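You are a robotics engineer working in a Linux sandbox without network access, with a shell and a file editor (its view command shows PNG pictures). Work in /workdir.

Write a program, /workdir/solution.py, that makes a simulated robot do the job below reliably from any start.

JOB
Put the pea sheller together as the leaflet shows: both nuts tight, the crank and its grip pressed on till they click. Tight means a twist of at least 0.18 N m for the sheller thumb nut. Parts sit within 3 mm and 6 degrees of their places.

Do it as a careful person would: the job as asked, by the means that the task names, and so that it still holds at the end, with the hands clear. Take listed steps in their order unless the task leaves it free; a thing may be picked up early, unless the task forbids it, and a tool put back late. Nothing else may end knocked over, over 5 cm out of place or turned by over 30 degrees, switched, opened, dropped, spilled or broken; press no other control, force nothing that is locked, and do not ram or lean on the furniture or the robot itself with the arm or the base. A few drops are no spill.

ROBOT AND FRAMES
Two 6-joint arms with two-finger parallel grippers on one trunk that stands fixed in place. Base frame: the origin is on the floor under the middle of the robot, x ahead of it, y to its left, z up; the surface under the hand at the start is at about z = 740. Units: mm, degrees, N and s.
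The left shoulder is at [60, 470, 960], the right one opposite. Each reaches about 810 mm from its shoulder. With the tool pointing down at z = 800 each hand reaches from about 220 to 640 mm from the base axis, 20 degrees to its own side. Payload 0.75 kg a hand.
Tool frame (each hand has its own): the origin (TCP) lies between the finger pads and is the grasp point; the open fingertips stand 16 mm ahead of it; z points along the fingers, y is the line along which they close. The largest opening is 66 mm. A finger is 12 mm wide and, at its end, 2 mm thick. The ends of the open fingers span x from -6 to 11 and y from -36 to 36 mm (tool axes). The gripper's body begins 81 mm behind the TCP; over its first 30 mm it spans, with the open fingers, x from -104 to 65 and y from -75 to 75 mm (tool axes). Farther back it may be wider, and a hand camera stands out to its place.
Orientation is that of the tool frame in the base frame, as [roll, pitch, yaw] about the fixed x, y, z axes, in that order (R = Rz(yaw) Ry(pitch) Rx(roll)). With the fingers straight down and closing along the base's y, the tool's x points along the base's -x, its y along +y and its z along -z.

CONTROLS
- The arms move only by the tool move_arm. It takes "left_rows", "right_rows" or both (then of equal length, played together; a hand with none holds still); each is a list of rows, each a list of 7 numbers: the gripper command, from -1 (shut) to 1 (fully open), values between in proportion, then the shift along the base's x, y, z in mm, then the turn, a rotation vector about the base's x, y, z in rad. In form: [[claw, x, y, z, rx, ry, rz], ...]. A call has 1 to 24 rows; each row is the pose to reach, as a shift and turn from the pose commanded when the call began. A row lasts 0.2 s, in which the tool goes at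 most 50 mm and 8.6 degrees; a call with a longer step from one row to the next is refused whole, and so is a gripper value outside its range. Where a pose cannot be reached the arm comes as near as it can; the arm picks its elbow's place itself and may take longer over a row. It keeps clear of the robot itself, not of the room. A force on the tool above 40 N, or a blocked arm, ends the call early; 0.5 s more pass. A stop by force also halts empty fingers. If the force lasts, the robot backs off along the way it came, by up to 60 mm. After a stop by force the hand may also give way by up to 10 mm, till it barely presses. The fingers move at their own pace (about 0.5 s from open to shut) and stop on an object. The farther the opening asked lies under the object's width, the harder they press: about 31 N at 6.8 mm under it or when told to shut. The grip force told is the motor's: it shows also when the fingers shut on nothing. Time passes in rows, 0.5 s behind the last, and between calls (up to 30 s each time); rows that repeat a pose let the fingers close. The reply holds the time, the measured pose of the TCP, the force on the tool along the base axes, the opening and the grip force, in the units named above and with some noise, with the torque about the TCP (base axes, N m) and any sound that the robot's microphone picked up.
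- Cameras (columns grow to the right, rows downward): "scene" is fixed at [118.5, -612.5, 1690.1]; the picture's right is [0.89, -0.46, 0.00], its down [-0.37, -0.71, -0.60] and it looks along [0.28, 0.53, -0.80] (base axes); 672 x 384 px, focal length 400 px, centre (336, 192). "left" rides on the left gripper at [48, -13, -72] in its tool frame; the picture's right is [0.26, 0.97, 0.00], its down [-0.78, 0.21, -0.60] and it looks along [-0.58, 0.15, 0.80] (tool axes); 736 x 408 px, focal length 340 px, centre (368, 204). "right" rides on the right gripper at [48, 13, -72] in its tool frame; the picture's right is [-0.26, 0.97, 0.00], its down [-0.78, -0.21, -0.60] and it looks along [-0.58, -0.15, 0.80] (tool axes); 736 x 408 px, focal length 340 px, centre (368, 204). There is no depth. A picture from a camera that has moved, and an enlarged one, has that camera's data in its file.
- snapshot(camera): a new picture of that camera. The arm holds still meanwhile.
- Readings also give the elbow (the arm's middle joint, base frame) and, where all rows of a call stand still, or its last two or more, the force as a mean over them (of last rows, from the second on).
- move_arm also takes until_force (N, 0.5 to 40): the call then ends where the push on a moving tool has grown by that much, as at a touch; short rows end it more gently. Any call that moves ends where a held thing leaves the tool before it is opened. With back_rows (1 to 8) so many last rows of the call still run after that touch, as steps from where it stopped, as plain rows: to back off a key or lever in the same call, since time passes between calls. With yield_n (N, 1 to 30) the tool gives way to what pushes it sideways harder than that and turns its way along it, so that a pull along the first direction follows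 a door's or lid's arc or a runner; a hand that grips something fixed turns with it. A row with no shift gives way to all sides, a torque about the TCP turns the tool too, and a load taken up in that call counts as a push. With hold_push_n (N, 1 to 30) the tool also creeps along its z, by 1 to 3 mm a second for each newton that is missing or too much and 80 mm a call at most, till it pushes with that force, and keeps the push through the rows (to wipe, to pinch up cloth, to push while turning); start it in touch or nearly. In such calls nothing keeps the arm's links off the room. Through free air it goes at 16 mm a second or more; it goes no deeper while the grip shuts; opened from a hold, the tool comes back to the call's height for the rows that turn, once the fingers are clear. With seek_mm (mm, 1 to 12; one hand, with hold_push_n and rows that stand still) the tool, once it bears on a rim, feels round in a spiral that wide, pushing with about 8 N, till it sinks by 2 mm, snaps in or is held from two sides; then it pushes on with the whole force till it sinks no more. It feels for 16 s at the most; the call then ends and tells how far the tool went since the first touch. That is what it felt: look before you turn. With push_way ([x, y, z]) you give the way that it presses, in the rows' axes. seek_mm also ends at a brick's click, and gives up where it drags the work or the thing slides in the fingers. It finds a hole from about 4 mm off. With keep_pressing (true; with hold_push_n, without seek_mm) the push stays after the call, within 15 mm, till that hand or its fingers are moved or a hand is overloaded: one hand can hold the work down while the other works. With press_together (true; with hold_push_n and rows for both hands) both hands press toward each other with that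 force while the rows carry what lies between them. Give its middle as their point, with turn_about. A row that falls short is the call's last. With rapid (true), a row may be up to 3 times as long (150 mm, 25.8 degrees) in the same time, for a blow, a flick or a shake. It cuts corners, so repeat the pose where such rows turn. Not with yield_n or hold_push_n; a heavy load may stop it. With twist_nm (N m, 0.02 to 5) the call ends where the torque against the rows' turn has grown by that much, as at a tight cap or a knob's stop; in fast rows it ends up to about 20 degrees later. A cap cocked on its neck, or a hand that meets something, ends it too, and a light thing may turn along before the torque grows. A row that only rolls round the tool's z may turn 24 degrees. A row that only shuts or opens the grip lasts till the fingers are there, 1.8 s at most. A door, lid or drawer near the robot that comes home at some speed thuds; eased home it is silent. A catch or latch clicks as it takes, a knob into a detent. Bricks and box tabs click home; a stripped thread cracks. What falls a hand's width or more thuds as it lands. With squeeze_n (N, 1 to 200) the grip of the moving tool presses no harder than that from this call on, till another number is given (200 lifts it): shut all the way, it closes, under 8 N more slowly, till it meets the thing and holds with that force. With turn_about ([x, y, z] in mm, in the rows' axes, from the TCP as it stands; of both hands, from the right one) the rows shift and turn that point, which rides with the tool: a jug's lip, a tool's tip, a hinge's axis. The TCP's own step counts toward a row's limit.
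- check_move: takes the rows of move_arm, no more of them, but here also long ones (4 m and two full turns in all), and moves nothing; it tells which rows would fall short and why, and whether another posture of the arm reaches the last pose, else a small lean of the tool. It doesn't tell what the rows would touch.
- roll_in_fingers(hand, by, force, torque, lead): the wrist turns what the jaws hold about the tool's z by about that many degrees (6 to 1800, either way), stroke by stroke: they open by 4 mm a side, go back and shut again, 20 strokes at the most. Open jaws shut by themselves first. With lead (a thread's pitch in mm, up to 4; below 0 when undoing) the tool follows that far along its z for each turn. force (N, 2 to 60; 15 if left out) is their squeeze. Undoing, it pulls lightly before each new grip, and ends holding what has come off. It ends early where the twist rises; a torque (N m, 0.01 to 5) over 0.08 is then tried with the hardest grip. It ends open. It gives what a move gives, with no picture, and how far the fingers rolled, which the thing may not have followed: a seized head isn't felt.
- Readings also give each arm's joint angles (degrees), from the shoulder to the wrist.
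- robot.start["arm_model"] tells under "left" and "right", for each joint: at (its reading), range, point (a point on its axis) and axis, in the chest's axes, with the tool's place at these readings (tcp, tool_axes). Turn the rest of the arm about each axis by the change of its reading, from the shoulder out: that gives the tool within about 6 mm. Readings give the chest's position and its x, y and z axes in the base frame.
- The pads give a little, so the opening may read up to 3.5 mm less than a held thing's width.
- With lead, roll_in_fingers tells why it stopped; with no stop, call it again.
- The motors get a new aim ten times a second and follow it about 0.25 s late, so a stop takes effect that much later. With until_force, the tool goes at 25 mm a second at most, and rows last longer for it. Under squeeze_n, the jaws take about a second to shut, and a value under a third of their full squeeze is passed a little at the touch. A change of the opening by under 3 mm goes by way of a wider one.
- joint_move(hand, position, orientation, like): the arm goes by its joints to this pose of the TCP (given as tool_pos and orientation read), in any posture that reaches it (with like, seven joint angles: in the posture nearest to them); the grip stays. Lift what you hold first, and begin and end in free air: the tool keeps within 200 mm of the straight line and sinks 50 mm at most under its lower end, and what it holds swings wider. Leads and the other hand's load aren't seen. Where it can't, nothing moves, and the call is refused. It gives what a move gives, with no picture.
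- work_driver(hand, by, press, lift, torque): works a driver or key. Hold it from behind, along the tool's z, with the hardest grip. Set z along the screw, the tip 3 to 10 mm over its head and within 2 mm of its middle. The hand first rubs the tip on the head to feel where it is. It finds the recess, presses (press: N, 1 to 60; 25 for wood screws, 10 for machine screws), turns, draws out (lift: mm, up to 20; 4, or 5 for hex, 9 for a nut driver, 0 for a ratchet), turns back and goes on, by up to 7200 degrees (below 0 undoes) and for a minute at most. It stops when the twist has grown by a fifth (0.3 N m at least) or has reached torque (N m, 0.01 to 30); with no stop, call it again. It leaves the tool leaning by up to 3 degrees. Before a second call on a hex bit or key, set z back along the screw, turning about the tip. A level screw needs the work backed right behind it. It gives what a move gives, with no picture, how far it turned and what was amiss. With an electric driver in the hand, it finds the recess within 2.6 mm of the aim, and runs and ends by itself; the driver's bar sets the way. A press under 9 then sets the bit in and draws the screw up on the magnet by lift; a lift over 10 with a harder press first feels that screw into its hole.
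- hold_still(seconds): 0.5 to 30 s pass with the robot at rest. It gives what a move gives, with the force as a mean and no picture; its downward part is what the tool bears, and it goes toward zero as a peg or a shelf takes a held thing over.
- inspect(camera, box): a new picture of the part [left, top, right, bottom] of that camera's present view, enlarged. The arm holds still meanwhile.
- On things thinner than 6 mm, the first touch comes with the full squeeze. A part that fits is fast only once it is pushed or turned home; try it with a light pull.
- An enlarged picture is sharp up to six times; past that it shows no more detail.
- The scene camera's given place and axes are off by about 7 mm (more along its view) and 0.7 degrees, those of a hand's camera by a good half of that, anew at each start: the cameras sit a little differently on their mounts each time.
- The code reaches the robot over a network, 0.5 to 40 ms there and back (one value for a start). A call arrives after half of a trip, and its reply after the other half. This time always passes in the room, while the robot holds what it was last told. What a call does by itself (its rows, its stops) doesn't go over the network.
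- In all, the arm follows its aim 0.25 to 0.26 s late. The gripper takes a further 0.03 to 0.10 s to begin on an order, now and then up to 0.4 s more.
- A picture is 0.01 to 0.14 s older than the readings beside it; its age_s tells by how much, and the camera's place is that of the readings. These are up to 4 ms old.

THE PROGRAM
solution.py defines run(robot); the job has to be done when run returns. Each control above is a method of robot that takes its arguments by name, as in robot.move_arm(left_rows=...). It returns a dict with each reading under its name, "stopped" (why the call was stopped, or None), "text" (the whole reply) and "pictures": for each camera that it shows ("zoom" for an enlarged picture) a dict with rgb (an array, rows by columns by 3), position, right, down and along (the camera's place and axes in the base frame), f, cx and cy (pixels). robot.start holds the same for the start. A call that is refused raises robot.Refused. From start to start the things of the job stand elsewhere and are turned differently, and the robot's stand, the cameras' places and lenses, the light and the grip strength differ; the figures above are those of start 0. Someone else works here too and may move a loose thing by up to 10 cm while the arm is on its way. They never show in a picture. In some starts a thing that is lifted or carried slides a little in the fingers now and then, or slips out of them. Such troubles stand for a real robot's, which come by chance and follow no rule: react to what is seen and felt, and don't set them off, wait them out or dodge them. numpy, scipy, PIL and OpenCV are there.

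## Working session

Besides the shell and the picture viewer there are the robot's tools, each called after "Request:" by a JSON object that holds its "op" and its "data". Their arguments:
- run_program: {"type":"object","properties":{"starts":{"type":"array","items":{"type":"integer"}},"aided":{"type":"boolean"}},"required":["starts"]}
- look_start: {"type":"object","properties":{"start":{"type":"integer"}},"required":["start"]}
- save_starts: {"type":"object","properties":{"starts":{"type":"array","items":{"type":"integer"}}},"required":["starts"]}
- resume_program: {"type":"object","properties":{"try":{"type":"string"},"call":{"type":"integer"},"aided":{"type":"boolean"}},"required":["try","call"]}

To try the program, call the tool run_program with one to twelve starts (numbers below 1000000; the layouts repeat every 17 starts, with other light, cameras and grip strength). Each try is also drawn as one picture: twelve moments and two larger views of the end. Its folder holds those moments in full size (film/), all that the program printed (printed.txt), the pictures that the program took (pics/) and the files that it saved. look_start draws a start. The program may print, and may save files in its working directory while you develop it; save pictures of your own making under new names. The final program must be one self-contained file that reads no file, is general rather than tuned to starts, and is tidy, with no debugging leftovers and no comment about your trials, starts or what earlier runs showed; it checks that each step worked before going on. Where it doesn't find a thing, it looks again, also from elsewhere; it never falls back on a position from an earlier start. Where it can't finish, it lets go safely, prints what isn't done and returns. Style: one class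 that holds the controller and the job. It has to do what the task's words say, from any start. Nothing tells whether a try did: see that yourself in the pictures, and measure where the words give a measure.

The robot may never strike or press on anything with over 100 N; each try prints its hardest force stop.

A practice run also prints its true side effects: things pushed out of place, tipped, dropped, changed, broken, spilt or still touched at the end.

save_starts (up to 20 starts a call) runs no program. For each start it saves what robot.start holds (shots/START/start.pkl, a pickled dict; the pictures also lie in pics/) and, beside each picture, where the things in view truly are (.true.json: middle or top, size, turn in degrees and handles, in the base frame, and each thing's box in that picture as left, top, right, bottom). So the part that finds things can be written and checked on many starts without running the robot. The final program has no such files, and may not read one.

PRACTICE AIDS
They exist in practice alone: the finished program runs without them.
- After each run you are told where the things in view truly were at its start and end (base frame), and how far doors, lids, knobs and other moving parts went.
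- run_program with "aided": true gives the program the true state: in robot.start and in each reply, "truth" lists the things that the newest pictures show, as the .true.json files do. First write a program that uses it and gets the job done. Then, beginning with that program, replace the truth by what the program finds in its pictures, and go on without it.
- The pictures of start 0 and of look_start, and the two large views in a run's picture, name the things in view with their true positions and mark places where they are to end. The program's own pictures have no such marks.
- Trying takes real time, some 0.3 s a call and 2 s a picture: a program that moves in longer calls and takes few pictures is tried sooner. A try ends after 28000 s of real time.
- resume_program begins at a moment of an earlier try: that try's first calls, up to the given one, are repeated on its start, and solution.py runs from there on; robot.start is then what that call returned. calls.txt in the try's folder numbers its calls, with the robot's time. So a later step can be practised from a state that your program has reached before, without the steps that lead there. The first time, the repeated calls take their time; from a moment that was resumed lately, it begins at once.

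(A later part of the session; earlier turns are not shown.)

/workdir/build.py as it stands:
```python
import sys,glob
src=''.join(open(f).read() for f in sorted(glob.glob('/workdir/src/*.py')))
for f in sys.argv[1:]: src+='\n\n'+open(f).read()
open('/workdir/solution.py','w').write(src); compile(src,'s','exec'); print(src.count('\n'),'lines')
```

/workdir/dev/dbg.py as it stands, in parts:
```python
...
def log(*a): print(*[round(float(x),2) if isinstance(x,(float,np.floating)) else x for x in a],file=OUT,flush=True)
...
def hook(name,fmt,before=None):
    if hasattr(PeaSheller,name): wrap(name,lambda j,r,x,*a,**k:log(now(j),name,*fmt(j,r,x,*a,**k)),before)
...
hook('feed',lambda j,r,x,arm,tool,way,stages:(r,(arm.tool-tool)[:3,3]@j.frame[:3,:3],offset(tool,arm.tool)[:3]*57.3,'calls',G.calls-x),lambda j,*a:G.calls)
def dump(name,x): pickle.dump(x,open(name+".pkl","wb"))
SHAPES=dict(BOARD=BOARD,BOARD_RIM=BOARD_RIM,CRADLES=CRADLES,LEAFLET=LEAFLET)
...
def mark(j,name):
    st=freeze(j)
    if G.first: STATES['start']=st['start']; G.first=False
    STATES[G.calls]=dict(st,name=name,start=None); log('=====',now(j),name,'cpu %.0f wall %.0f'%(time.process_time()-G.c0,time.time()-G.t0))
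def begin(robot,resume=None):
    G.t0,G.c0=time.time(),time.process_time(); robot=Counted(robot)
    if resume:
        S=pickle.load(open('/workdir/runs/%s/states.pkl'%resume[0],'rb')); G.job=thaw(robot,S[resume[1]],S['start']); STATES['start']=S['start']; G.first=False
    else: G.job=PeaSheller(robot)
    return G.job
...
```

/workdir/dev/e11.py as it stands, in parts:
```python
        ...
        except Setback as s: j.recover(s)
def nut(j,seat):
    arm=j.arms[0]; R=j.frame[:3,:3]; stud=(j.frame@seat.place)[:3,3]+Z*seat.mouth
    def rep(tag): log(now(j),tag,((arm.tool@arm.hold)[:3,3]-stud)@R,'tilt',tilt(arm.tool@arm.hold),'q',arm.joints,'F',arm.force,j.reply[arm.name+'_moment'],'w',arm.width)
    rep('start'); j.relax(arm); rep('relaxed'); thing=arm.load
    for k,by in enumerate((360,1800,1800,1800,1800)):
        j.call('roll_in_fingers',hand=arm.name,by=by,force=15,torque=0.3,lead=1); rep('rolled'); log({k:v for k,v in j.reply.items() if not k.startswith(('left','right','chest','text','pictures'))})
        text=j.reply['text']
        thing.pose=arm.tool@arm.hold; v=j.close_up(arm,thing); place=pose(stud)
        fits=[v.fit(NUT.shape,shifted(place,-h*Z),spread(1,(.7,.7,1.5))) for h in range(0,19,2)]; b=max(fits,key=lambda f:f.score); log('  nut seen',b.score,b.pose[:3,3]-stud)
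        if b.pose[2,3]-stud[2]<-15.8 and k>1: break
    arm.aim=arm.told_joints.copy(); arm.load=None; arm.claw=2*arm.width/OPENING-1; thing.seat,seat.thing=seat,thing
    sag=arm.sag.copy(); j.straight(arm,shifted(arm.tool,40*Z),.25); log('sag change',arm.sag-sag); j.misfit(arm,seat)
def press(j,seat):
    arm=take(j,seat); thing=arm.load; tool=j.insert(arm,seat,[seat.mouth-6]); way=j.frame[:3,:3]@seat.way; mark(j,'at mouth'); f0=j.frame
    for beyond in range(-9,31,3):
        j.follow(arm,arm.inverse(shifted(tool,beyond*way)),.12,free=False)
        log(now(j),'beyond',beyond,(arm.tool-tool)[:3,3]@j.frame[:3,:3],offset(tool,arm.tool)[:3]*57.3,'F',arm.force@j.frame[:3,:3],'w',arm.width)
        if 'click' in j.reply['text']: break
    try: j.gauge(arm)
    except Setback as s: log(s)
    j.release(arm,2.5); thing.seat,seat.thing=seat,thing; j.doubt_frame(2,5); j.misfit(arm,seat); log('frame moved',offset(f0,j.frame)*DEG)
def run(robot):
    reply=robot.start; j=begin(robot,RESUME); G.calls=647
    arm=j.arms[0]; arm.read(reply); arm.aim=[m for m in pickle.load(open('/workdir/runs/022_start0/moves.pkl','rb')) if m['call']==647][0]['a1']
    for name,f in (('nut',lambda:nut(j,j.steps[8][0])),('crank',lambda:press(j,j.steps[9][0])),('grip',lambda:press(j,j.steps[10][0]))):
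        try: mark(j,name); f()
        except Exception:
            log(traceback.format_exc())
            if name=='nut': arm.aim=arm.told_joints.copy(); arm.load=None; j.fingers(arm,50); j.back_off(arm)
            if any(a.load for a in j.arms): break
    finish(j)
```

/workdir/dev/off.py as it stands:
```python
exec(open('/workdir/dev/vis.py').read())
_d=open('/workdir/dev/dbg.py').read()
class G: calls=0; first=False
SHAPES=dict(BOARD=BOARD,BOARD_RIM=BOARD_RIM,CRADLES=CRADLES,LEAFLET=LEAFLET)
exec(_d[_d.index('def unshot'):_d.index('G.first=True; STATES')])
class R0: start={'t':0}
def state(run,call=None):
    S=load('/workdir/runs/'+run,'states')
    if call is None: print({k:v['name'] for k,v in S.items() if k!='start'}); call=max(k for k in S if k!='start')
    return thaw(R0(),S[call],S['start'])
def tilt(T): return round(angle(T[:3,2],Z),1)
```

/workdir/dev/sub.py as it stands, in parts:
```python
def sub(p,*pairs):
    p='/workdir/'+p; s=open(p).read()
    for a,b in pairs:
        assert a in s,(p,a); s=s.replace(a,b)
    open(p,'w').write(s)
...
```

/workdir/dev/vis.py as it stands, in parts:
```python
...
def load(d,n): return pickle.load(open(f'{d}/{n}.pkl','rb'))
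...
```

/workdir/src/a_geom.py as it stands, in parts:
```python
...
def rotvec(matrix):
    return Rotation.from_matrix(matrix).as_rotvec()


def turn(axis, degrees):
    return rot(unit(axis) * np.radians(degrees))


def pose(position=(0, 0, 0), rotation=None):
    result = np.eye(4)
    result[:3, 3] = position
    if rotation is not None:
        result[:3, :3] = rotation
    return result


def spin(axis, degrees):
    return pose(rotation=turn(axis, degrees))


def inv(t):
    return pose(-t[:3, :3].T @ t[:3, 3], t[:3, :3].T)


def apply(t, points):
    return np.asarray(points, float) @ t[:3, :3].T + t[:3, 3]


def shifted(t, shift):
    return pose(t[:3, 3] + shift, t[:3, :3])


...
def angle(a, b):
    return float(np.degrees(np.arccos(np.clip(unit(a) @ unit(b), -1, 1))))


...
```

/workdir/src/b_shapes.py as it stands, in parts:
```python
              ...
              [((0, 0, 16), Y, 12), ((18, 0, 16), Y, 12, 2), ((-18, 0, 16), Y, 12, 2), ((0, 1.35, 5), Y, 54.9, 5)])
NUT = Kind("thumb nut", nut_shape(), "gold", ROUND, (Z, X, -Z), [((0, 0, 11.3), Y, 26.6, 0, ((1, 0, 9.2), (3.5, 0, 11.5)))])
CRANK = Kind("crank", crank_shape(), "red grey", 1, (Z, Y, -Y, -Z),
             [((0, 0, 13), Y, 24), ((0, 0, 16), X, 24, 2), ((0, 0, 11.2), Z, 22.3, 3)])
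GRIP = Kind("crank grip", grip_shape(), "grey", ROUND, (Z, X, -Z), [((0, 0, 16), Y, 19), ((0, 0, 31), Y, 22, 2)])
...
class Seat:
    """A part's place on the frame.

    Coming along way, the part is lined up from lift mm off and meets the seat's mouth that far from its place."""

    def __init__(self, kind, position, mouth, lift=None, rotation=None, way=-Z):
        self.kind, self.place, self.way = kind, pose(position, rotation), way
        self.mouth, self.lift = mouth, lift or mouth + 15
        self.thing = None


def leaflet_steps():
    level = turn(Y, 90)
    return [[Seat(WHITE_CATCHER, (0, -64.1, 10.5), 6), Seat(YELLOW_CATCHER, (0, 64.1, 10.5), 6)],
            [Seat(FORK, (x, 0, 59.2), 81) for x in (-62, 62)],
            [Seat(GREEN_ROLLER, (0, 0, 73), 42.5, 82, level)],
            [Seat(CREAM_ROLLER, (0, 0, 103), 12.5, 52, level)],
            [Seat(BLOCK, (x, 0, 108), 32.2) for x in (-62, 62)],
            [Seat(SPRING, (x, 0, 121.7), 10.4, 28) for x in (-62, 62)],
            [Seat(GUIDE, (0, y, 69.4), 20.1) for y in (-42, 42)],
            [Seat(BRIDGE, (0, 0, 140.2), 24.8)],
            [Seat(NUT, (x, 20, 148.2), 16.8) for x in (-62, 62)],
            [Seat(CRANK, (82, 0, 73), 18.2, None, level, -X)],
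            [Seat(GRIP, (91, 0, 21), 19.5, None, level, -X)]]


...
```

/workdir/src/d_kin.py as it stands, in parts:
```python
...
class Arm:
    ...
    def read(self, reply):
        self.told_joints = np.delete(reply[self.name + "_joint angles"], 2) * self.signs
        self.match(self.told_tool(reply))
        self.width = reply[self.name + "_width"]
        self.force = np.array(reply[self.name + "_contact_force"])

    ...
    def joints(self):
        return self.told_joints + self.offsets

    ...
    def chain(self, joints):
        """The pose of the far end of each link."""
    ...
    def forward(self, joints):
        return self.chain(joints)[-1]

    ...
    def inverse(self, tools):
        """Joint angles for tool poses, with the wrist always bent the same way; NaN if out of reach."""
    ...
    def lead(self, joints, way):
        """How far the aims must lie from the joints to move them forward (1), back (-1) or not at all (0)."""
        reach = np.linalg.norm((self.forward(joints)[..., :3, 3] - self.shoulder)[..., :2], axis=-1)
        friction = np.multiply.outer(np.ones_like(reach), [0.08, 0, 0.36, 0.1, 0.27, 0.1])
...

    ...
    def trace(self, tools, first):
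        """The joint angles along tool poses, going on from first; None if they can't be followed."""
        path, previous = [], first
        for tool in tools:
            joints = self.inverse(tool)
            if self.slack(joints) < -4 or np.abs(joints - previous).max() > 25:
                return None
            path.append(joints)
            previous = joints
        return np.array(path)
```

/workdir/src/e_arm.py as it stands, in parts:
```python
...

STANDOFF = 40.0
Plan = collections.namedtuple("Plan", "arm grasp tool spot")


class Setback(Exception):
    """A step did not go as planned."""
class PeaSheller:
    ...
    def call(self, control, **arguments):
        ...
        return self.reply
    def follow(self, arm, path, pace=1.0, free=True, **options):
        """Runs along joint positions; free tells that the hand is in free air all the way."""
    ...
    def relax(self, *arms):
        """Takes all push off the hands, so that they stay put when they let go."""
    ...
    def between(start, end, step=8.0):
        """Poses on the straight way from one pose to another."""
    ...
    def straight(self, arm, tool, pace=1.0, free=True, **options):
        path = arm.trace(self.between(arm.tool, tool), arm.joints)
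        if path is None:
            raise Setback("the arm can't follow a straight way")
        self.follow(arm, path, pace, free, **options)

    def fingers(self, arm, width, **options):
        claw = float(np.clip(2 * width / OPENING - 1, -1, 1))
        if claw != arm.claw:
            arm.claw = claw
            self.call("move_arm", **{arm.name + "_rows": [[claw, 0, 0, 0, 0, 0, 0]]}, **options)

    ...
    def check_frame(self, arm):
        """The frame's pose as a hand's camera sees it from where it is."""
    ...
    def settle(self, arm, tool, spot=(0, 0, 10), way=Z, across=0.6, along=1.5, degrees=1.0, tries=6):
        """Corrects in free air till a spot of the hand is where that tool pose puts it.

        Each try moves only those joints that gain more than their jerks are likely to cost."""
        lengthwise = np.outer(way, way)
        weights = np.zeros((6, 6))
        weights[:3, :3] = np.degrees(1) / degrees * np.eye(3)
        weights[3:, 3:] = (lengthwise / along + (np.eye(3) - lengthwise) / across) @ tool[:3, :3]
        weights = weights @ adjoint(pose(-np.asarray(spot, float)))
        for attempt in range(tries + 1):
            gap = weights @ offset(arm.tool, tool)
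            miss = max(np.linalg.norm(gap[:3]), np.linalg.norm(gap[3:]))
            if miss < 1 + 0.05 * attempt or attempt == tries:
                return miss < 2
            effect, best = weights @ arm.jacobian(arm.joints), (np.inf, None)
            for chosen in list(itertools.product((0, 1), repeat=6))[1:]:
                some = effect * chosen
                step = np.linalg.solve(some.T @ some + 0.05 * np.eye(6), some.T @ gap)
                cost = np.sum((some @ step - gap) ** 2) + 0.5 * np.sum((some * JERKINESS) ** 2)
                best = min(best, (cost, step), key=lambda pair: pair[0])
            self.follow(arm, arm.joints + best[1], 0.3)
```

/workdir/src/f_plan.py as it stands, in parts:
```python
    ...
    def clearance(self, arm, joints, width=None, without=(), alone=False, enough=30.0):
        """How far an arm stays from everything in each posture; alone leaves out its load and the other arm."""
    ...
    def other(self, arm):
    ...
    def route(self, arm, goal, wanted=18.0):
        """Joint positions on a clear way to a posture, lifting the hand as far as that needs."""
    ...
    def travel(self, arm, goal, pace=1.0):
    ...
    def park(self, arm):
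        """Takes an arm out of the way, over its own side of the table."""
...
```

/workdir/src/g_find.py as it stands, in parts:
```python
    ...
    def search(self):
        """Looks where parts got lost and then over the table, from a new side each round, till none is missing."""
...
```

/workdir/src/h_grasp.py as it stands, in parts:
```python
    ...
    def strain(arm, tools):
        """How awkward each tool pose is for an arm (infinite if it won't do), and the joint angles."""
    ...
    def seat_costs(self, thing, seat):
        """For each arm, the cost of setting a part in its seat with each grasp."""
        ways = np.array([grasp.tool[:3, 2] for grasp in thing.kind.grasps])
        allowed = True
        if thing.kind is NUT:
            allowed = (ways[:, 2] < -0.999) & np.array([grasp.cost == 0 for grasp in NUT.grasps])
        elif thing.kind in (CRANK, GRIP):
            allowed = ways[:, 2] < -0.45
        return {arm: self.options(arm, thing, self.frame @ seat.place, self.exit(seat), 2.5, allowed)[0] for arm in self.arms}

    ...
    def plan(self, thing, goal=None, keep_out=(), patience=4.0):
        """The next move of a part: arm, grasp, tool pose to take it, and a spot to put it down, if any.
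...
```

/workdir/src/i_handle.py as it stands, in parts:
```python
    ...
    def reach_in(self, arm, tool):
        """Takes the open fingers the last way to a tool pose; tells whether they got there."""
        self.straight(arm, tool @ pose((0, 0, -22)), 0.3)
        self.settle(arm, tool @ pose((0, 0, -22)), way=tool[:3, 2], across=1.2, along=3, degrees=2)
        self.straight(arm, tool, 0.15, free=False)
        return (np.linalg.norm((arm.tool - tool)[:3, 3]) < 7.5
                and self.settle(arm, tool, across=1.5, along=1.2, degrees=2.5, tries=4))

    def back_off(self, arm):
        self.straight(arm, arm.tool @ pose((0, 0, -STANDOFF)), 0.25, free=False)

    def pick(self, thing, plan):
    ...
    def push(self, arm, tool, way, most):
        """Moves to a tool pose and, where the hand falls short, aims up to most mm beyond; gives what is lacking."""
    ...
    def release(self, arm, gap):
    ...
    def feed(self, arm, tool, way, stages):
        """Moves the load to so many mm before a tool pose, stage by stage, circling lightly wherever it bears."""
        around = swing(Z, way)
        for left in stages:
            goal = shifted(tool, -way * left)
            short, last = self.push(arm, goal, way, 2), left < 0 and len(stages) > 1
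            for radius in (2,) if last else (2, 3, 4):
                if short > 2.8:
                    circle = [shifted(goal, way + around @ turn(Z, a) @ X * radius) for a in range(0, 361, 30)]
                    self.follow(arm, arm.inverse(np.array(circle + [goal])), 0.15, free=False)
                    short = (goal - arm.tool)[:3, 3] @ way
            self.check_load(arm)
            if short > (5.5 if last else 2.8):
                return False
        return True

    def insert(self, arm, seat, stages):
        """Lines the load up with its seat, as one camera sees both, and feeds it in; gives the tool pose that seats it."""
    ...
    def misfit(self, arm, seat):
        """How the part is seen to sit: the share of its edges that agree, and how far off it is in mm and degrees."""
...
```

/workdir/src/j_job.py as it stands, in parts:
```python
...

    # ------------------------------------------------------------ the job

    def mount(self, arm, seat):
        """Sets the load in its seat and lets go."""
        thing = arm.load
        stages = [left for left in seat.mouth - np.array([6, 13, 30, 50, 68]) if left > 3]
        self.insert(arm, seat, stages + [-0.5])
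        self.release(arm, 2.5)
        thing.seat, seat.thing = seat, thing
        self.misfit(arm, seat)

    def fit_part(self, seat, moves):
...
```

```bash
cd /workdir
python3 - <<'E'
exec(open('dev/sub.py').read())
sub('src/b_shapes.py',
('''    Coming along way, the part is lined up from lift mm off and meets the seat's mouth that far from its place."""

    def __init__(self, kind, position, mouth, lift=None, rotation=None, way=-Z):
        self.kind, self.place, self.way = kind, pose(position, rotation), way
        self.mouth, self.lift = mouth, lift or mouth + 15
''','''    Coming along way, the part is lined up from lift mm off and meets the seat's mouth that far from its place.
    It stands proud by so many mm till it is screwed or pressed home."""

    def __init__(self, kind, position, mouth, lift=None, rotation=None, way=-Z, proud=0.0):
        self.kind, self.place, self.way = kind, pose(position, rotation), way
        self.mouth, self.lift, self.proud = mouth, lift or mouth + 15, proud
'''),("Seat(NUT, (x, 20, 148.2), 16.8)","Seat(NUT, (x, 20, 148.2), 16.8, proud=6)"),
("[((0, 0, 11.3), Y, 26.6, 0, ((1, 0, 9.2), (3.5, 0, 11.5)))]","[((0, 0, 11.3), Y, 26.6, 0, ((3.5, 0, 9.2), (3.5, 0, 11.5)))]"))
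sub('src/h_grasp.py',('''        allowed = True
        if thing.kind is NUT:
            allowed = (ways[:, 2] < -0.999) & np.array([grasp.cost == 0 for grasp in NUT.grasps])
        elif thing.kind in (CRANK, GRIP):
            allowed = ways[:, 2] < -0.45
''','''        allowed = ways[:, 2] < (-0.45 if thing.kind in (CRANK, GRIP) else 2)
'''))
sub('src/i_handle.py',
("            short, last = self.push(arm, goal, way, 2), left < 0 and len(stages) > 1\n","            short, last = self.push(arm, goal, way, 2), left == stages[-1] != stages[0]\n"),
('''        self.straight(arm, arm.tool @ pose((0, 0, -STANDOFF)), 0.25, free=False)
''','''        """Draws the hand back along the fingers, as far as the arm allows."""
        path = arm.trace(self.between(arm.tool, arm.tool @ pose((0, 0, -STANDOFF)), 4), arm.joints)
        if len(path):
            self.follow(arm, path, 0.25, free=False)
'''),
("along=1.2, degrees=2.5, tries=4))","along=1.2, degrees=2.5, tries=5))"))
sub('src/d_kin.py',("going on from first; None if they can't be followed.","going on from first, for as long as they can be followed."),("                return None\n","                break\n"))
sub('src/e_arm.py',('''        path = arm.trace(self.between(arm.tool, tool), arm.joints)
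        if path is None:
''','''        tools = self.between(arm.tool, tool)
        path = arm.trace(tools, arm.joints)
        if len(path) < max(len(tools) - 1, 1):
'''),("return miss < 2\n","return miss < 2.6\n"),
('''    def fingers(self, arm, width, **options):''','''    def roll(self, arm, degrees, step=23.0, sink=0.0, **options):
        """Turns the hand about its own axis while it sinks along it; tells whether something stopped it."""
        command = arm.forward(arm.aim)
        motion = np.r_[sink * command[:3, 2], np.radians(degrees) * command[:3, 2]]
        rows = [[arm.claw, *(share * motion)] for share in np.linspace(0, 1, 1 + int(np.ceil(abs(degrees) / step)))[1:]]
        stopped = self.call("move_arm", **{arm.name + "_rows": rows}, **options)["stopped"]
        arm.aim = arm.told_joints.copy() if stopped else arm.inverse(command @ pose((0, 0, sink), turn(Z, degrees)))
        return bool(stopped)

    def fingers(self, arm, width, **options):'''))
sub('src/j_job.py',('''        stages = [left for left in seat.mouth - np.array([6, 13, 30, 50, 68]) if left > 3]
        self.insert(arm, seat, stages + [-0.5])
        self.release(arm, 2.5)
        thing.seat, seat.thing = seat, thing
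        self.misfit(arm, seat)
''','''        stages = [left for left in seat.mouth - np.array([6, 13, 30, 50, 68]) if left > seat.proud + 3]
        self.insert(arm, seat, stages + [seat.proud - 0.5])
        self.release(arm, 2.5)
        thing.seat, seat.thing = seat, thing
        self.misfit(arm, seat)
'''),
('''    # ------------------------------------------------------------ the job
''','''    # ------------------------------------------------------------ tightening a nut

    def over_nut(self, arm, place, height, wrist):
        """The tool pose that pinches a nut from straight above, at that height over its place and that wrist angle."""
        tool = pose(apply(place, (0, 0, 11.3 + 9.2 + height)), np.diag([-1., 1, -1]))
        return tool @ spin(Z, wrist - arm.inverse(tool)[5]) @ pose((-1, 0, 0))

    def tighten(self, seat):
        """Screws a nut down, stroke by stroke, till it withstands the twist asked for twice running."""
        place = self.frame @ seat.place
        arm = min(self.arms, key=lambda arm: self.strain(arm, self.over_nut(arm, place, STANDOFF, 0)[None])[0][0])
        self.park(self.other(arm))
        self.fingers(arm, NUT_OPENING)
        self.travel(arm, arm.inverse(self.over_nut(arm, place, 35, -STROKE / 2)))
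        place = self.check_frame(arm) @ seat.place
        height, firm = seat.proud, 0
        self.reach_in(arm, self.over_nut(arm, place, height, -STROKE / 2))
        try:
            for stroke in range(14):
                self.fingers(arm, 0, squeeze_n=18 if stroke < 11 else 200)
                if abs(arm.width - 26) > 3:
                    raise Setback("the fingers didn't close on the thumb nut as they should")
                before = arm.joints[5]
                if firm:
                    stopped = self.roll(arm, 40, 3, twist_nm=1.4 * TIGHT)
                else:
                    stopped = self.roll(arm, STROKE / 2 - before, sink=1.5, twist_nm=TIGHT)
                firm = firm + 1 if stopped else 0
                if firm == 2:
                    return
                height = max(height - (arm.joints[5] - before) / 360, 0)
                self.relax(arm)
                self.fingers(arm, NUT_OPENING)
                self.roll(arm, -STROKE / 2 - arm.joints[5])
                self.settle(arm, self.over_nut(arm, place, height, arm.joints[5]), across=1.3, along=2.2, degrees=2.5, tries=3)
            raise Setback("the thumb nut doesn't get tight")
        finally:
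            self.relax(arm)
            self.fingers(arm, NUT_OPENING, squeeze_n=200)
            self.back_off(arm)

    # ------------------------------------------------------------ the job
'''))
sub('src/e_arm.py',("STANDOFF = 40.0\n","STANDOFF = 40.0\nTIGHT, STROKE, NUT_OPENING = 0.18, 310.0, 39.0\n"))
sub('dev/dbg.py',("def dump(name,x)","hook('roll',lambda j,r,x,arm,deg,*a,**k:(round(deg),r,'J6',arm.joints[5],'at',apply(inv(j.frame),arm.tool[:3,3]),'tilt',180-tilt(arm.tool),'F',arm.force,'M',j.reply[arm.name+'_moment'],'w',arm.width,j.reply[arm.name+'_finger_force']) if deg>0 else ('back',arm.joints[5],apply(inv(j.frame),arm.tool[:3,3])))\ndef dump(name,x)"))
s=open('dev/e11.py').read()
i=s.index('def nut('); k=s.index('def press(')
s=s[:i]+'''def nut(j,seat):
    arm=j.arms[0]; thing=arm.load; j.release(arm,2.5); thing.seat,seat.thing=seat,thing
    mark(j,'tighten'); j.tighten(seat); arm=min(j.arms,key=lambda arm:np.linalg.norm((arm.tool-j.frame)[:3,3])); j.misfit(arm,seat)
'''+s[k:]
s=s.replace("            if name=='nut': arm.aim=arm.told_joints.copy(); arm.load=None; j.fingers(arm,50); j.back_off(arm)\n","")
open('dev/e11.py','w').write(s)
E
python3 build.py dev/dbg.py dev/e11.py
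```

```text
2209 lines
```

Request:
{"op": "resume_program", "data": {"try": "022_start0", "call": 647}}

```text
start 0: the program ran to its end; ended at 1116 s after 242 calls; force stops 0; side effects: none; picture: runs/024_start0/film.png
truly, at the start (base frame, mm): sheller frame middle [366.0, 42.0, 822.0], turned 86.0 degrees; bronze bearing fork middle [443.0, 428.0, 773.0], turned -78.0 degrees; black pressure block middle [278.0, 320.0, 757.0], turned 76.0 degrees; roller spring middle [336.0, 244.0, 758.0], turned 102.0 degrees; tin pod guide middle [513.0, -118.0, 754.0], turned 3.0 degrees; bronze bearing fork middle [374.0, 163.0, 764.0], turned -1.0 degrees; black pressure block middle [519.0, 229.0, 761.0], turned -68.0 degrees; roller spring middle [349.0, 510.0, 749.0], turned -177.0 degrees; tin pod guide middle [565.0, -230.0, 763.0], turned -90.0 degrees; white pea catcher middle [319.0, -194.0, 764.0], turned 77.0 degrees; yellow hull catcher middle [557.0, 61.0, 755.0], turned 71.0 degrees; green drive roller middle [565.0, 328.0, 766.0], turned -176.0 degrees; cream top roller middle [500.0, 340.0, 766.0], turned -167.0 degrees; blue bridge plate middle [475.0, -442.0, 759.0], turned 62.0 degrees; sheller thumb nut middle [494.0, 170.0, 753.0], turned -76.0 degrees; sheller thumb nut middle [469.0, 234.0, 757.0], turned -173.0 degrees
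truly, at the end (base frame, mm): sheller frame middle [348.0, 28.0, 822.0], turned 89.0 degrees; bronze bearing fork middle [350.0, 90.0, 824.0], turned 89.0 degrees; black pressure block middle [276.0, 320.0, 757.0], turned 77.0 degrees; roller spring middle [335.0, 244.0, 758.0], turned 102.0 degrees; tin pod guide middle [513.0, -118.0, 754.0], turned 3.0 degrees; bronze bearing fork middle [347.0, -35.0, 824.0], turned 89.0 degrees; black pressure block middle [348.0, -35.0, 861.0], turned -91.0 degrees; tin pod guide middle [565.0, -230.0, 763.0], turned -90.0 degrees; white pea catcher middle [411.0, 27.0, 767.0], turned 89.0 degrees; yellow hull catcher middle [285.0, 28.0, 767.0], turned 89.0 degrees; green drive roller middle [348.0, 39.0, 813.0], turned 179.0 degrees; blue bridge plate middle [346.0, 27.0, 893.0], turned 89.0 degrees; sheller thumb nut middle [494.0, 170.0, 753.0], turned -76.0 degrees; sheller thumb nut middle [327.0, -34.0, 897.0], turned -67.0 degrees; sheller crank middle [352.0, -112.0, 754.0], turned -16.0 degrees; black crank grip middle [352.0, 126.0, 750.0], turned 176.0 degrees
setback: the arm was stopped: out of reach
setback: the arm was stopped: out of reach
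setback: the arm was stopped: out of reach
setback: the arm was stopped: out of reach
setback: the arm was stopped: out of reach
```

```bash
cd /workdir; grep -v " sight" runs/024_start0/o.txt | cut -c1-300
```

```text
===== [647 737s] nut cpu 0 wall 0
===== [650 740s] tighten cpu 0 wall 8
[670 770s] roll 310 False J6 154.46 at [-63.8  19.  174.6] tilt 2.5 F [ 2.8  1.9 -5. ] M [0.15, -0.07, 0.03] w 25.4 16.5
[673 775s] roll back -154.79 [-64.1  21.5 180.5]
[678 782s] roll 309 False J6 154.39 at [-65.4  18.9 171.5] tilt 1.9 F [-2.  -6.1  0.3] M [0.06, -0.13, 0.06] w 25.9 17.5
[681 787s] roll back -154.42 [-67.5  17.9 170.5]
[685 793s] roll 309 False J6 154.57 at [-64.   18.4 170.1] tilt 0.7 F [-4.7 -8.5  0.5] M [0.06, -0.14, -0.02] w 25.6 17.3
[688 798s] roll back -154.2 [-65.9  17.8 167.8]
[692 804s] roll 309 False J6 154.45 at [-64.   18.4 173.8] tilt 0.9 F [-2.3 -6.6 -4.2] M [0.03, -0.09, -0.04] w 25.4 16.7
[695 809s] roll back -154.93 [-62.3  17.  177. ]
[698 815s] roll 310 False J6 154.32 at [-65.2  18.7 170.1] tilt 1.0 F [-3.6 -8.9 -0.2] M [0.03, -0.06, 0.04] w 25.5 17.1
[701 820s] roll back -154.73 [-64.6  17.3 171.2]
[705 826s] roll 310 False J6 154.56 at [-64.9  18.6 167.5] tilt 0.8 F [-0.4 -2.7 -2.4] M [0.11, -0.12, 0.04] w 25.3 15.9
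[708 831s] roll back -154.51 [-66.7  17.9 169.4]
[712 835s] !! move_arm ['stopped in row 6 (right hand): the torque grew by the amount asked; the commanded pose is now the measured one'] ['stopped', 'text', 't', 'stopped in row 6 (right hand)', 'pictures']
[712 835s] roll 309 True J6 -74.36 at [-59.7  20.9 169.9] tilt 2.2 F [-1.   0.   2.7] M [0.1, 0.01, -0.05] w 26.0 15.4
[715 839s] roll back -155.56 [-58.3  22.  174.1]
[720 847s] roll 40 False J6 -116.86 at [-62.5  17.8 166.3] tilt 1.6 F [ 1.  -2.6  1.1] M [0.07, -0.1, 0.21] w 25.6 16.0
[723 849s] roll back -155.08 [-61.9  19.4 166.7]
[728 854s] !! move_arm ['stopped in row 3 (right hand): the torque grew by the amount asked; the commanded pose is now the measured one'] ['stopped', 'text', 't', 'stopped in row 3 (right hand)', 'pictures']
[728 854s] roll 310 True J6 -142.18 at [-62.1  13.  168.5] tilt 2.1 F [ 4.1  4.5 -7.8] M [-0.01, -0.13, -0.2] w 24.7 15.5
[731 856s] roll back -154.22 [-62.6  16.6 165.4]
[736 866s] roll 40 False J6 -115.0 at [-64.9  12.2 169.5] tilt 2.2 F [6.7 3.4 0.2] M [-0.02, -0.02, 0.21] w 24.1 17.9
[739 868s] roll back -154.46 [-64.8  12.5 167.8]
[744 873s] !! move_arm ['stopped in row 3 (right hand): the torque grew by the amount asked; the commanded pose is now the measured one'] ['stopped', 'text', 't', 'stopped in row 3 (right hand)', 'pictures']
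[744 873s] roll 309 True J6 -133.05 at [-63.2  12.4 170.5] tilt 2.4 F [ 6.8  8.2 -0.5] M [-0.16, -0.02, -0.23] w 24.7 12.7
[747 875s] roll back -154.29 [-61.2  12.2 170.7]
[752 880s] !! move_arm ['stopped in row 5 (right hand): the torque grew by the amount asked; the commanded pose is now the measured one'] ['stopped', 'text', 't', 'stopped in row 5 (right hand)', 'pictures']
[752 880s] roll 40 True J6 -142.96 at [-64.9  21.3 167.3] tilt 0.6 F [-1.2  0.5  0. ] M [0.02, -0.03, -0.14] w 25.4 31.0
[758 884s] misfit thumb nut 0.84 1.14 0.45 v 2
===== [758 884s] crank cpu 2 wall 339
[762 893s] prepare crank right at [ 380.3 -375.4  763.7] moved [-0.  -0.4 -0.5] tilt 0.1 m 0.65 w 24 way [ 0.   0.3 -1. ] spot [ 327.9 -102.6  740.4] v 3
[772 906s] pick width 23.0 fit 0.7 474.0 [-0.2 -0.3 -0.5] hold-nom [ 0.   0.3  0.  -0.2 -0.   0.6]
[773 906s] gauge 0.65 456 d [-0.2 -0.3 -0.1 -0.3 -0.   1. ] w 23.0 v 5
[775 920s] gauge 0.67 445 d [ 1.1 -2.  -2.7 -0.3  0.   0.3] w 23.0 v 6
[776 922s]   settle True [-1.3 -0.5  0.9] [-0.1  0.5  0.1] n 0
[784 935s] prepare crank left at [ 350.6 -108.2  754.7] moved [-0.6  1.1  1. ] tilt 0.4 m 0.74 w 24 way [ 0.7  0.  -0.7] spot None v 7
[786 942s] !! move_arm ["left hand out of reach, approached as far as the arm can: row 16 (row 16: the arm would meet the robot's body; short by 34.0 mm and 0.0 degrees)"] ['stopped', 'text', 't', 'pictures']
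[786 942s] SETBACK the arm was stopped: out of reach v 7
[791 952s] prepare crank left at [ 349.1 -110.2  754.6] moved [-1.5 -2.  -0.2] tilt 0.4 m 0.75 w 24 way [ 0.7  0.  -0.7] spot None v 9
[794 963s] !! move_arm ["left hand out of reach, approached as far as the arm can: row 15 (row 15: the arm would meet the robot's body; short by 32.0 mm and 1.0 degrees)"] ['stopped', 'text', 't', 'pictures']
[794 963s] SETBACK the arm was stopped: out of reach v 9
[799 972s] prepare crank left at [ 349.3 -109.6  754.6] moved [0.2 0.6 0. ] tilt 0.3 m 0.74 w 24 way [ 0.7  0.  -0.7] spot None v 11
[801 981s] !! move_arm ["left hand out of reach, approached as far as the arm can: row 21 (row 21: the arm would meet the robot's body; short by 6.0 mm and 10.0 degrees)"] ['stopped', 'text', 't', 'pictures']
[801 981s] SETBACK the arm was stopped: out of reach v 11
[806 989s] prepare crank left at [ 349.4 -109.7  754.6] moved [ 0.1 -0.1  0. ] tilt 0.3 m 0.74 w 24 way [ 0.7  0.  -0.7] spot None v 13
[808 998s] !! move_arm ["left hand out of reach, approached as far as the arm can: row 20 (row 20: the arm would meet the robot's body; short by 4.0 mm and 7.0 degrees)"] ['stopped', 'text', 't', 'pictures']
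[808 998s] SETBACK the arm was stopped: out of reach v 13
[813 1006s] prepare crank left at [ 349.2 -109.7  754.6] moved [-0.2 -0.   0. ] tilt 0.3 m 0.74 w 24 way [ 0.7  0.  -0.7] spot None v 15
[815 1015s] !! move_arm ["left hand out of reach, approached as far as the arm can: row 20 (row 20: the arm would meet the robot's body; short by 2.0 mm and 4.0 degrees)"] ['stopped', 'text', 't', 'pictures']
[815 1015s] SETBACK the arm was stopped: out of reach v 15
Traceback (most recent call last):
  File "solution.py", line 2205, in run
    try: mark(j,name); f()
                       ~^^
  File "solution.py", line 2204, in <lambda>
    for name,f in (('nut',lambda:nut(j,j.steps[8][0])),('crank',lambda:press(j,j.steps[9][0])),('grip',lambda:press(j,j.steps[10][0]))):
                                                                       ~~~~~^^^^^^^^^^^^^^^^^
  File "solution.py", line 2193, in press
    arm=take(j,seat); thing=arm.load; tool=j.insert(arm,seat,[seat.mouth-6]); way=j.frame[:3,:3]@seat.way; mark(j,'at mouth'); f0=j.frame
                            ^^^^^^^^
AttributeError: 'NoneType' object has no attribute 'load'

===== [818 1020s] grip cpu 39 wall 543
[822 1029s] prepare crank grip right at [ 267.5 -387.8  760.3] moved [ 1.2  1.1 -0.1] tilt 0.2 m 0.83 w 22 way [ 0.  0. -1.] spot [ 307.2 -163.7  749.5] v 17
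[831 1041s] pick width 20.5 fit 0.63 252.6 [-0.3  0.1 -0.1] hold-nom [-0.   0.9  0.  -0.5 -0.   1.1]
[832 1041s] gauge 0.62 234 d [ 0.2 -0.  -0.  -0.2  0.   0.2] w 20.5 v 19
[834 1043s] gauge 0.63 237 d [ 0.  -0.1 -0.   0.  -0.  -0.1] w 20.7 v 20
[837 1046s]   settle True [ 0.2 -0.   0.5] [0.2 0.1 0.1] n 2
[844 1059s] prepare crank grip left at [ 306.4 -162.3  769.6] moved [-0.7  0.8  0.5] tilt 0.6 m 0.77 w 19 way [-0.7  0.  -0.7] spot None v 21
[854 1076s] pick width 18.6 fit 0.71 304.8 [-1.4  0.8 -0.9] hold-nom [ 0.  -0.5 -0.   0.4  0.   0.9]
[855 1076s] gauge 0.59 191 d [-0.5  0.3  0.7 -1.5  0.1  1.7] w 18.6 v 23
[859 1087s] gauge 0.59 191 d [-0.  -0.8 -0.1  0.2  0.2  0.2] w 18.7 v 25
[866 1093s]   settle True [-0.3 -0.5  0.4] [ 0.  -0.2  0.2] n 6
[868 1095s] feed True [12.2 -1.1 -1.2] [ 0.1 -0.1 -0.4] calls 2
===== [868 1095s] at mouth cpu 53 wall 670
[869 1096s] beyond -9 [ 9.  -2.8  0.4] [ 0.3  0.1 -0. ] F [ 0.7  1.3 -1.6] w 18.7
[870 1097s] beyond -6 [ 6.6 -1.3 -2.8] [ 0.4 -0.2 -0.4] F [1.3 1.2 1.9] w 18.7
[871 1099s] beyond -3 [ 3.9 -1.  -1.1] [-0.  -0.  -0.3] F [ 0.9  0.8 -2.6] w 18.7
[872 1100s] beyond 0 [ 0.2 -3.   0.6] [0.3 0.  0. ] F [ 0.4  0.7 -1.5] w 18.7
[873 1101s] beyond 3 [-2.3 -1.6 -2.7] [ 0.5 -0.2 -0.2] F [0.3 0.8 1.5] w 18.7
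[874 1102s] beyond 6 [-5.  -2.  -1.2] [ 0.2 -0.3 -0. ] F [ 0.4  1.2 -2.7] w 18.7
[875 1104s] beyond 9 [-8.4 -1.4  0. ] [0.1 0.1 0. ] F [ 0.7  1.3 -0.2] w 18.7
[876 1105s] beyond 12 [-9.6 -0.2 -2.8] [-0.  -0.3 -0.2] F [2.  2.5 2.1] w 18.7
[877 1106s] beyond 15 [-11.7  -1.8  -2. ] [ 0.3 -0.4 -0.1] F [ 4.5  2.5 -1.3] w 18.7
[878 1107s] beyond 18 [-11.9  -2.   -2. ] [ 0.3 -0.5 -0.2] F [10.2  3.6  0.1] w 18.7
[879 1108s] beyond 21 [-12.3  -2.7  -4.5] [ 0.3 -0.6 -0.6] F [16.2  4.5  7.9] w 18.7
[880 1109s] beyond 24 [-12.4  -3.1  -4.7] [ 0.2 -0.9 -0.9] F [18.1  4.9  1.3] w 18.7
[881 1110s] beyond 27 [-12.4  -3.5  -5.1] [ 0.3 -1.1 -0.2] F [23.8  9.   6.3] w 18.7
[882 1111s] beyond 30 [-13.2  -4.5  -6.9] [ 0.5 -1.1 -0.6] F [26.5  6.4 11.6] w 18.6
[883 1111s] gauge 0.49 189 d [ 0.2  0.5 -0.3 -0.4 -0.  -0.4] w 18.6 v 26
[889 1116s] misfit crank grip 0.08 2.32 1.4 v 28
frame moved [ 0.   0.  -0.8  0.5  0.1 -0. ]
===== [889 1116s] end cpu 53 wall 724
```

```bash
cd /workdir; cat > dev/e12.py <<'E'
import re
def run(robot):
    j=begin(robot); arm=j.arms[0]; O=arm.forward(arm.aim); out=[]
    def probe(R,y,z):
        tools=[pose((x,y,z),R) for x in range(400,-60,-20)]
        rows=[[1,*(T[:3,3]-O[:3,3]),*rotvec(T[:3,:3]@O[:3,:3].T)] for T in tools]
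        try: r=robot.check_move(left_rows=rows)
        except Exception as e: log('refused',e); return
        m=re.search(r'row (\d+): ([^;]*); short by ([\d.]+) mm',r['text'])
        if not out: log(r['text'][:900])
        out.append(1)
        if m:
            k=int(m.group(1))-1; T=shifted(tools[k],X*float(m.group(3))); q=arm.inverse(T); ch=arm.chain(q)
            log('y',y,'z',z,'stop x',T[0,3],m.group(2)[:45],'wrist',ch[3][:3,3],'elbow',ch[1][:3,3],'q',q.round())
        else: log('y',y,'z',z,'free')
    down=np.diag([-1.,1,-1])
    for name,R in (('down',down),('down, turned 180',turn(Z,150)@down),('down, turned 90',turn(Z,-90)@down),('out45',turn(Y,-45)@down),('out45 turned',turn(Y,-45)@turn(Z,-90)@down)):
        log(name)
        for y,z in ((0,760),(0,850),(0,950),(0,1050),(-100,760),(150,760),(300,760),(150,900),(300,900),(450,760)): probe(R,y,z)
E
python3 build.py dev/dbg.py dev/e12.py
```

```text
2197 lines
```

Request:
{"op": "run_program", "data": {"starts": [0]}}

```text
start 0: the program ran to its end; ended at 1 s after 50 calls; force stops 0; side effects: none; picture: runs/025_start0/film.png
truly, at the start (base frame, mm): sheller frame middle [366.0, 42.0, 822.0], turned 86.0 degrees; bronze bearing fork middle [443.0, 428.0, 773.0], turned -78.0 degrees; black pressure block middle [278.0, 320.0, 757.0], turned 76.0 degrees; roller spring middle [336.0, 244.0, 758.0], turned 102.0 degrees; tin pod guide middle [513.0, -118.0, 754.0], turned 3.0 degrees; bronze bearing fork middle [374.0, 163.0, 764.0], turned -1.0 degrees; black pressure block middle [519.0, 229.0, 761.0], turned -68.0 degrees; roller spring middle [349.0, 510.0, 749.0], turned -177.0 degrees; tin pod guide middle [565.0, -230.0, 763.0], turned -90.0 degrees;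 white pea catcher middle [319.0, -194.0, 764.0], turned 77.0 degrees; yellow hull catcher middle [557.0, 61.0, 755.0], turned 71.0 degrees; green drive roller middle [565.0, 328.0, 766.0], turned -176.0 degrees; cream top roller middle [500.0, 340.0, 766.0], turned -167.0 degrees; blue bridge plate middle [475.0, -442.0, 759.0], turned 62.0 degrees; sheller thumb nut middle [494.0, 170.0, 753.0], turned -76.0 degrees; sheller thumb nut middle [469.0, 234.0, 757.0], turned -173.0 degrees
truly, at the end (base frame, mm): sheller frame middle [366.0, 42.0, 822.0], turned 86.0 degrees; bronze bearing fork middle [443.0, 428.0, 773.0], turned -78.0 degrees; black pressure block middle [278.0, 320.0, 757.0], turned 76.0 degrees; roller spring middle [336.0, 244.0, 758.0], turned 102.0 degrees; tin pod guide middle [513.0, -118.0, 754.0], turned 3.0 degrees; bronze bearing fork middle [374.0, 163.0, 764.0], turned -1.0 degrees; black pressure block middle [519.0, 229.0, 761.0], turned -68.0 degrees; roller spring middle [349.0, 510.0, 749.0], turned -177.0 degrees; tin pod guide middle [565.0, -230.0, 763.0], turned -90.0 degrees; white pea catcher middle [319.0, -194.0, 764.0], turned 77.0 degrees; yellow hull catcher middle [557.0, 61.0, 755.0], turned 71.0 degrees; green drive roller middle [565.0, 328.0, 766.0], turned -176.0 degrees; cream top roller middle [500.0, 340.0, 766.0], turned -167.0 degrees; blue bridge plate middle [475.0, -442.0, 759.0], turned 62.0 degrees; sheller thumb nut middle [494.0, 170.0, 753.0], turned -76.0 degrees; sheller thumb nut middle [469.0, 234.0, 757.0], turned -173.0 degrees
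```

```bash
cd /workdir; cat runs/025_start0/o.txt | cut -c1-900
```

```text
down
left hand would fall short: row 10, 11, 12, 13, 14, 15, 16, 17, 18, 19, 20, 21, 22, 23 (row 10: the arm would meet the robot's body; short by 15.0 mm and 0.0 degrees; no clear posture reaches the last pose from here)
y 0 z 760 stop x 235.0 the arm would meet the robot's body wrist [235.   -0.  959.8] elbow [ 148.8  231.6 1129.9] q [-70.  45.  80.   0.  55. -70.]
y 0 z 850 free
y 0 z 950 stop x 405.0 the arm is stretched wrist [nan nan nan] elbow [nan nan nan] q [-54.  nan  nan  nan  nan  nan]
y 0 z 1050 stop x 444.0 the arm is stretched wrist [nan nan nan] elbow [nan nan nan] q [-51.  nan  nan  nan  nan  nan]
y -100 z 760 stop x 497.0 joint 2 at its end (1 is at the shoulder) wrist [nan nan nan] elbow [nan nan nan] q [-53.  nan  nan  nan  nan  nan]
y 150 z 760 stop x 234.0 the arm would meet the robot's body wrist [234.  150.  959.8] elbow [ 149.4  305.6 1202. ] q [-61.  26. 117.   0.  36. -61.]
y 300 z 760 stop x 235.0 the arm would meet the robot's body wrist [235.  300.  959.8] elbow [ 152.9  379.7 1237.1] q [-44.  14. 144.   0.  22. -44.]
y 150 z 900 free
y 300 z 900 free
y 450 z 760 stop x 236.0 the arm would meet the robot's body wrist [236.  450.  959.8] elbow [ 158.3  458.8 1249.4] q [ -6.   8. 157.   0.  15.  -6.]
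down, turned 180
y 0 z 760 stop x 457.0 joint 6 at its end (1 is at the shoulder) wrist [nan nan nan] elbow [nan nan nan] q [-50.  nan  nan  nan  nan  nan]
y 0 z 850 stop x 443.0 joint 6 at its end (1 is at the shoulder) wrist [nan nan nan] elbow [nan nan nan] q [-51.  nan  nan  nan  nan  nan]
y 0 z 950 stop x 431.0 joint 6 at its end (1 is at the shoulder) wrist [nan nan nan] elbow [nan nan nan] q [-52.  nan  nan  nan  nan  nan]
y 0 z 1050 stop x 448.0 the arm is stretched wrist [nan nan nan] elbow [nan nan nan] q [-50.  nan  nan  nan  nan  nan]
y -100 z 760 stop x 496.0 joint 2 at its end (1 is at the shoulder) wrist [nan nan nan] elbow [nan nan nan] q [-53.  nan  nan  nan  nan  nan]
y 150 z 760 stop x 434.0 joint 6 at its end (1 is at the shoulder) wrist [434.  150.  959.8] elbow [ 249.8  307.6 1136.5] q [-41.  44.  83.   0.  54. 169.]
y 300 z 760 stop x 391.0 joint 6 at its end (1 is at the shoulder) wrist [391.  300.  959.8] elbow [ 229.8  382.7 1198.9] q [ -27.   27.  115.    0.   37. -177.]
y 150 z 900 stop x 417.0 joint 6 at its end (1 is at the shoulder) wrist [ 417.   150.  1099.8] elbow [ 205.3  339.7 1195.6] q [-42.  28.  80.   0.  71. 168.]
y 300 z 900 stop x 391.0 joint 6 at its end (1 is at the shoulder) wrist [ 391.   300.  1099.8] elbow [ 157.7  419.8 1245.5] q [ -27.   10.  109.    0.   61. -177.]
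y 450 z 760 stop x 275.0 the arm would meet the robot's body wrist [275.  450.  959.8] elbow [ 175.9  459.2 1242.8] q [  -5.   11.  149.    0.   19. -155.]
down, turned 90
y 0 z 760 stop x 238.0 the arm would meet the robot's body wrist [238.    0.  959.8] elbow [ 150.3  231.6 1129.1] q [-69.  45.  79.   0.  56.  21.]
y 0 z 850 free
y 0 z 950 stop x 408.0 the arm is stretched wrist [nan nan nan] elbow [nan nan nan] q [-53.  nan  nan  nan  nan  nan]
y 0 z 1050 stop x 446.0 the arm is stretched wrist [nan nan nan] elbow [nan nan nan] q [-51.  nan  nan  nan  nan  nan]
y -100 z 760 stop x 493.0 joint 2 at its end (1 is at the shoulder) wrist [nan nan nan] elbow [nan nan nan] q [-53.  nan  nan  nan  nan  nan]
y 150 z 760 stop x 238.0 the arm would meet the robot's body wrist [238.  150.  959.8] elbow [ 151.4  305.6 1201.2] q [-61.  27. 117.   0.  36.  29.]
y 300 z 760 stop x 238.0 the arm would meet the robot's body wrist [238.  300.  959.8] elbow [ 154.4  379.8 1236.6] q [-44.  14. 143.   0.  23.  46.]
y 150 z 900 free
y 300 z 900 free
y 450 z 760 stop x 246.0 the arm would meet the robot's body wrist [246.  450.  959.8] elbow [ 162.7  458.9 1247.9] q [ -6.   9. 155.   0.  16.  84.]
out45
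y 0 z 760 stop x 305.0 the arm would meet the robot's body wrist [163.7  -0.  901.3] elbow [ 117.4  209.9 1110.5] q [ -78.   49.   85.   60.   53. -119.]
y 0 z 850 stop x 138.0 the arm would meet the robot's body wrist [ -3.3  -0.  991.3] elbow [  29.5  243.5 1163.4] q [ -98.   37.   88.   48.   71. -121.]
y 0 z 950 stop x -4.0 the arm would meet the robot's body wrist [-145.3    0.  1091.3] elbow [ -29.3  265.5 1169.2] q [-114.   36.   69.   41.   95. -117.]
y 0 z 1050 stop x -4.0 the arm would meet the robot's body wrist [-145.3   -0.  1191.3] elbow [ -25.3  274.7 1179.5] q [-114.   33.   55.   43.  108. -106.]
y -100 z 760 stop x 420.0 joint 2 at its end (1 is at the shoulder) wrist [nan nan nan] elbow [nan nan nan] q [-69.  nan  nan  nan  nan  nan]
y 150 z 760 stop x 308.0 the arm would meet the robot's body wrist [166.7 150.  901.3] elbow [ 128.5  264.5 1175.9] q [ -72.   34.  122.   83.   42. -146.]
y 300 z 760 stop x 311.0 joint 6 at its end (1 is at the shoulder) wrist [169.7 300.  901.3] elbow [ 162.2  311.7 1201. ] q [ -57.   27.  151.  121.   44. -177.]
y 150 z 900 free
y 300 z 900 free
y 450 z 760 stop x 426.0 joint 6 at its end (1 is at the shoulder) wrist [284.7 450.  901.3] elbow [ 249.8  453.1 1199.2] q [  -5.   27.  146.  174.   38. -179.]
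out45 turned
y 0 z 760 stop x 302.0 the arm would meet the robot's body wrist [160.7   0.  901.3] elbow [ 115.7  209.8 1110.9] q [-78.  49.  85.  60.  53. -29.]
y 0 z 850 stop x 234.0 the arm would meet the robot's body wrist [ 92.7  -0.  991.3] elbow [  75.7  243.8 1165.3] q [-86.  37.  89.  52.  63. -24.]
y 0 z 950 stop x -7.0 the arm would meet the robot's body wrist [-148.3   -0.  1091.3] elbow [ -30.8  265.1 1168.2] q [-114.   36.   69.   40.   95.  -27.]
y 0 z 1050 stop x -7.0 the arm would meet the robot's body wrist [-148.3   -0.  1191.3] elbow [ -26.8  274.  1178.2] q [-114.   33.   54.   43.  108.  -16.]
y -100 z 760 stop x 431.0 joint 2 at its end (1 is at the shoulder) wrist [nan nan nan] elbow [nan nan nan] q [-68.  nan  nan  nan  nan  nan]
y 150 z 760 stop x 302.0 the arm would meet the robot's body wrist [160.7 150.  901.3] elbow [ 124.9  263.9 1176.5] q [-73.  34. 123.  83.  43. -56.]
y 300 z 760 stop x 302.0 the arm would meet the robot's body wrist [160.7 300.  901.3] elbow [ 155.9  308.1 1201.1] q [-59.  27. 151. 119.  44. -88.]
y 150 z 900 free
y 300 z 900 free
y 450 z 760 stop x 316.0 the arm would meet the robot's body wrist [174.7 450.  901.3] elbow [ 260.4  435.1 1188.4] q [-10.  30. 166. 172.  62. -93.]
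```

```bash
cd /workdir; python3 - <<'E'
exec(open('/workdir/dev/off.py').read())
M=load('runs/024_start0','moves')
for m in M:
    if 780<m['call']<800: print(m['call'],m['h'],m['q0'].round(),m['q1'].round())
j=state('024_start0',818); arm=j.arms[0]
t=[t for t in j.things if t.kind is CRANK][0]; seat=j.steps[9][0]
arm.told_joints=[m for m in M if m['call']<784][-1]['q1']-arm.offsets
p=j.plan(t,goal=j.seat_costs(t,seat),patience=7); print(p.arm.name,p.tool,p.spot)
goal=arm.inverse(p.tool@pose((0,0,-40))); t0=time.time(); path=j.route(arm,goal); print(time.time()-t0)
for q in list(path[::5])+[goal]:
    ch=arm.chain(q); print(q.round(),'tcp',ch[5][:3,3].round(),'wrist',ch[3][:3,3].round(),'elbow',ch[1][:3,3].round(),'rail',apply(ch[5],(-95,0,-110)).round(),j.clearance(arm,q).round())
E
```

```text
781 right [ 51.  23. 112.  13.  28. 148.] [ 11. -20. 114.  -3.  87.  13.]
783 left [ -9. -23. 118.  -1.  83.  -9.] [ -64.   28.   90.   -9.   26. -107.]
788 left [-79.  52.  66.  52.  54. -92.] [-78.  18.  80.  24.  90.  31.]
790 left [-77.  18.  80.  24.  90.  31.] [-84.  50.  57.  51.  69. 112.]
796 left [-80.  52.  66.  54.  53. -95.] [-78.  18.  79.  27.  89.  29.]
798 left [-78.  18.  79.  27.  89.  29.] [-82.  47.  59.  46.  71.  75.]
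left [[  -0.68    0.27    0.68  320.67]
 [   0.19    0.96   -0.19 -101.89]
 [  -0.71    0.     -0.71  762.99]
 [   0.      0.      0.      1.  ]] None
0.43854236602783203
[ -64.   27.   89.   -8.   27. -108.] tcp [297. -54. 903.] wrist [ 258.   57. 1064.] elbow [ 143.  299. 1199.] rail [340.  71. 963.] [25.]
[ -64.   23.   85.   -6.   36. -110.] tcp [296. -53. 960.] wrist [ 258.   58. 1122.] elbow [ 135.  316. 1213.] rail [ 340.   72. 1021.] [30.]
[ -67.   26.   80.    3.   42. -104.] tcp [291. -62. 950.] wrist [ 243.   33. 1119.] elbow [ 132.  299. 1202.] rail [ 344.   42. 1036.] [30.]
[-70.  30.  75.  13.  48. -98.] tcp [290. -69. 944.] wrist [ 226.    8. 1116.] elbow [ 128.  282. 1191.] rail [ 341.   10. 1054.] [28.]
[-73.  33.  70.  23.  53. -91.] tcp [291. -77. 942.] wrist [ 207.  -14. 1113.] elbow [ 122.  266. 1178.] rail [ 331.  -23. 1071.] [24.]
[-76.  37.  64.  33.  59. -85.] tcp [293. -85. 947.] wrist [ 185.  -35. 1108.] elbow [ 115.  251. 1165.] rail [ 313.  -56. 1088.] [26.]
[-79.  40.  59.  42.  65. -79.] tcp [294. -93. 958.] wrist [ 162.  -54. 1103.] elbow [ 106.  237. 1152.] rail [ 289.  -86. 1103.] [30.]
[-80.  46.  61.  49.  60. -85.] tcp [ 297. -100.  894.] wrist [ 158.  -64. 1034.] elbow [ 107.  217. 1125.] rail [ 284.  -98. 1039.] [17.]
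[-80.  53.  65.  54.  53. -95.] tcp [295. -97. 809.] wrist [157. -60. 949.] elbow [ 110.  200. 1092.] rail [283. -94. 953.] [6.]
[-80.  55.  66.  55.  51. -97.] tcp [293. -94. 791.] wrist [157. -57. 933.] elbow [ 111.  197. 1085.] rail [283. -92. 936.] [3.]
```

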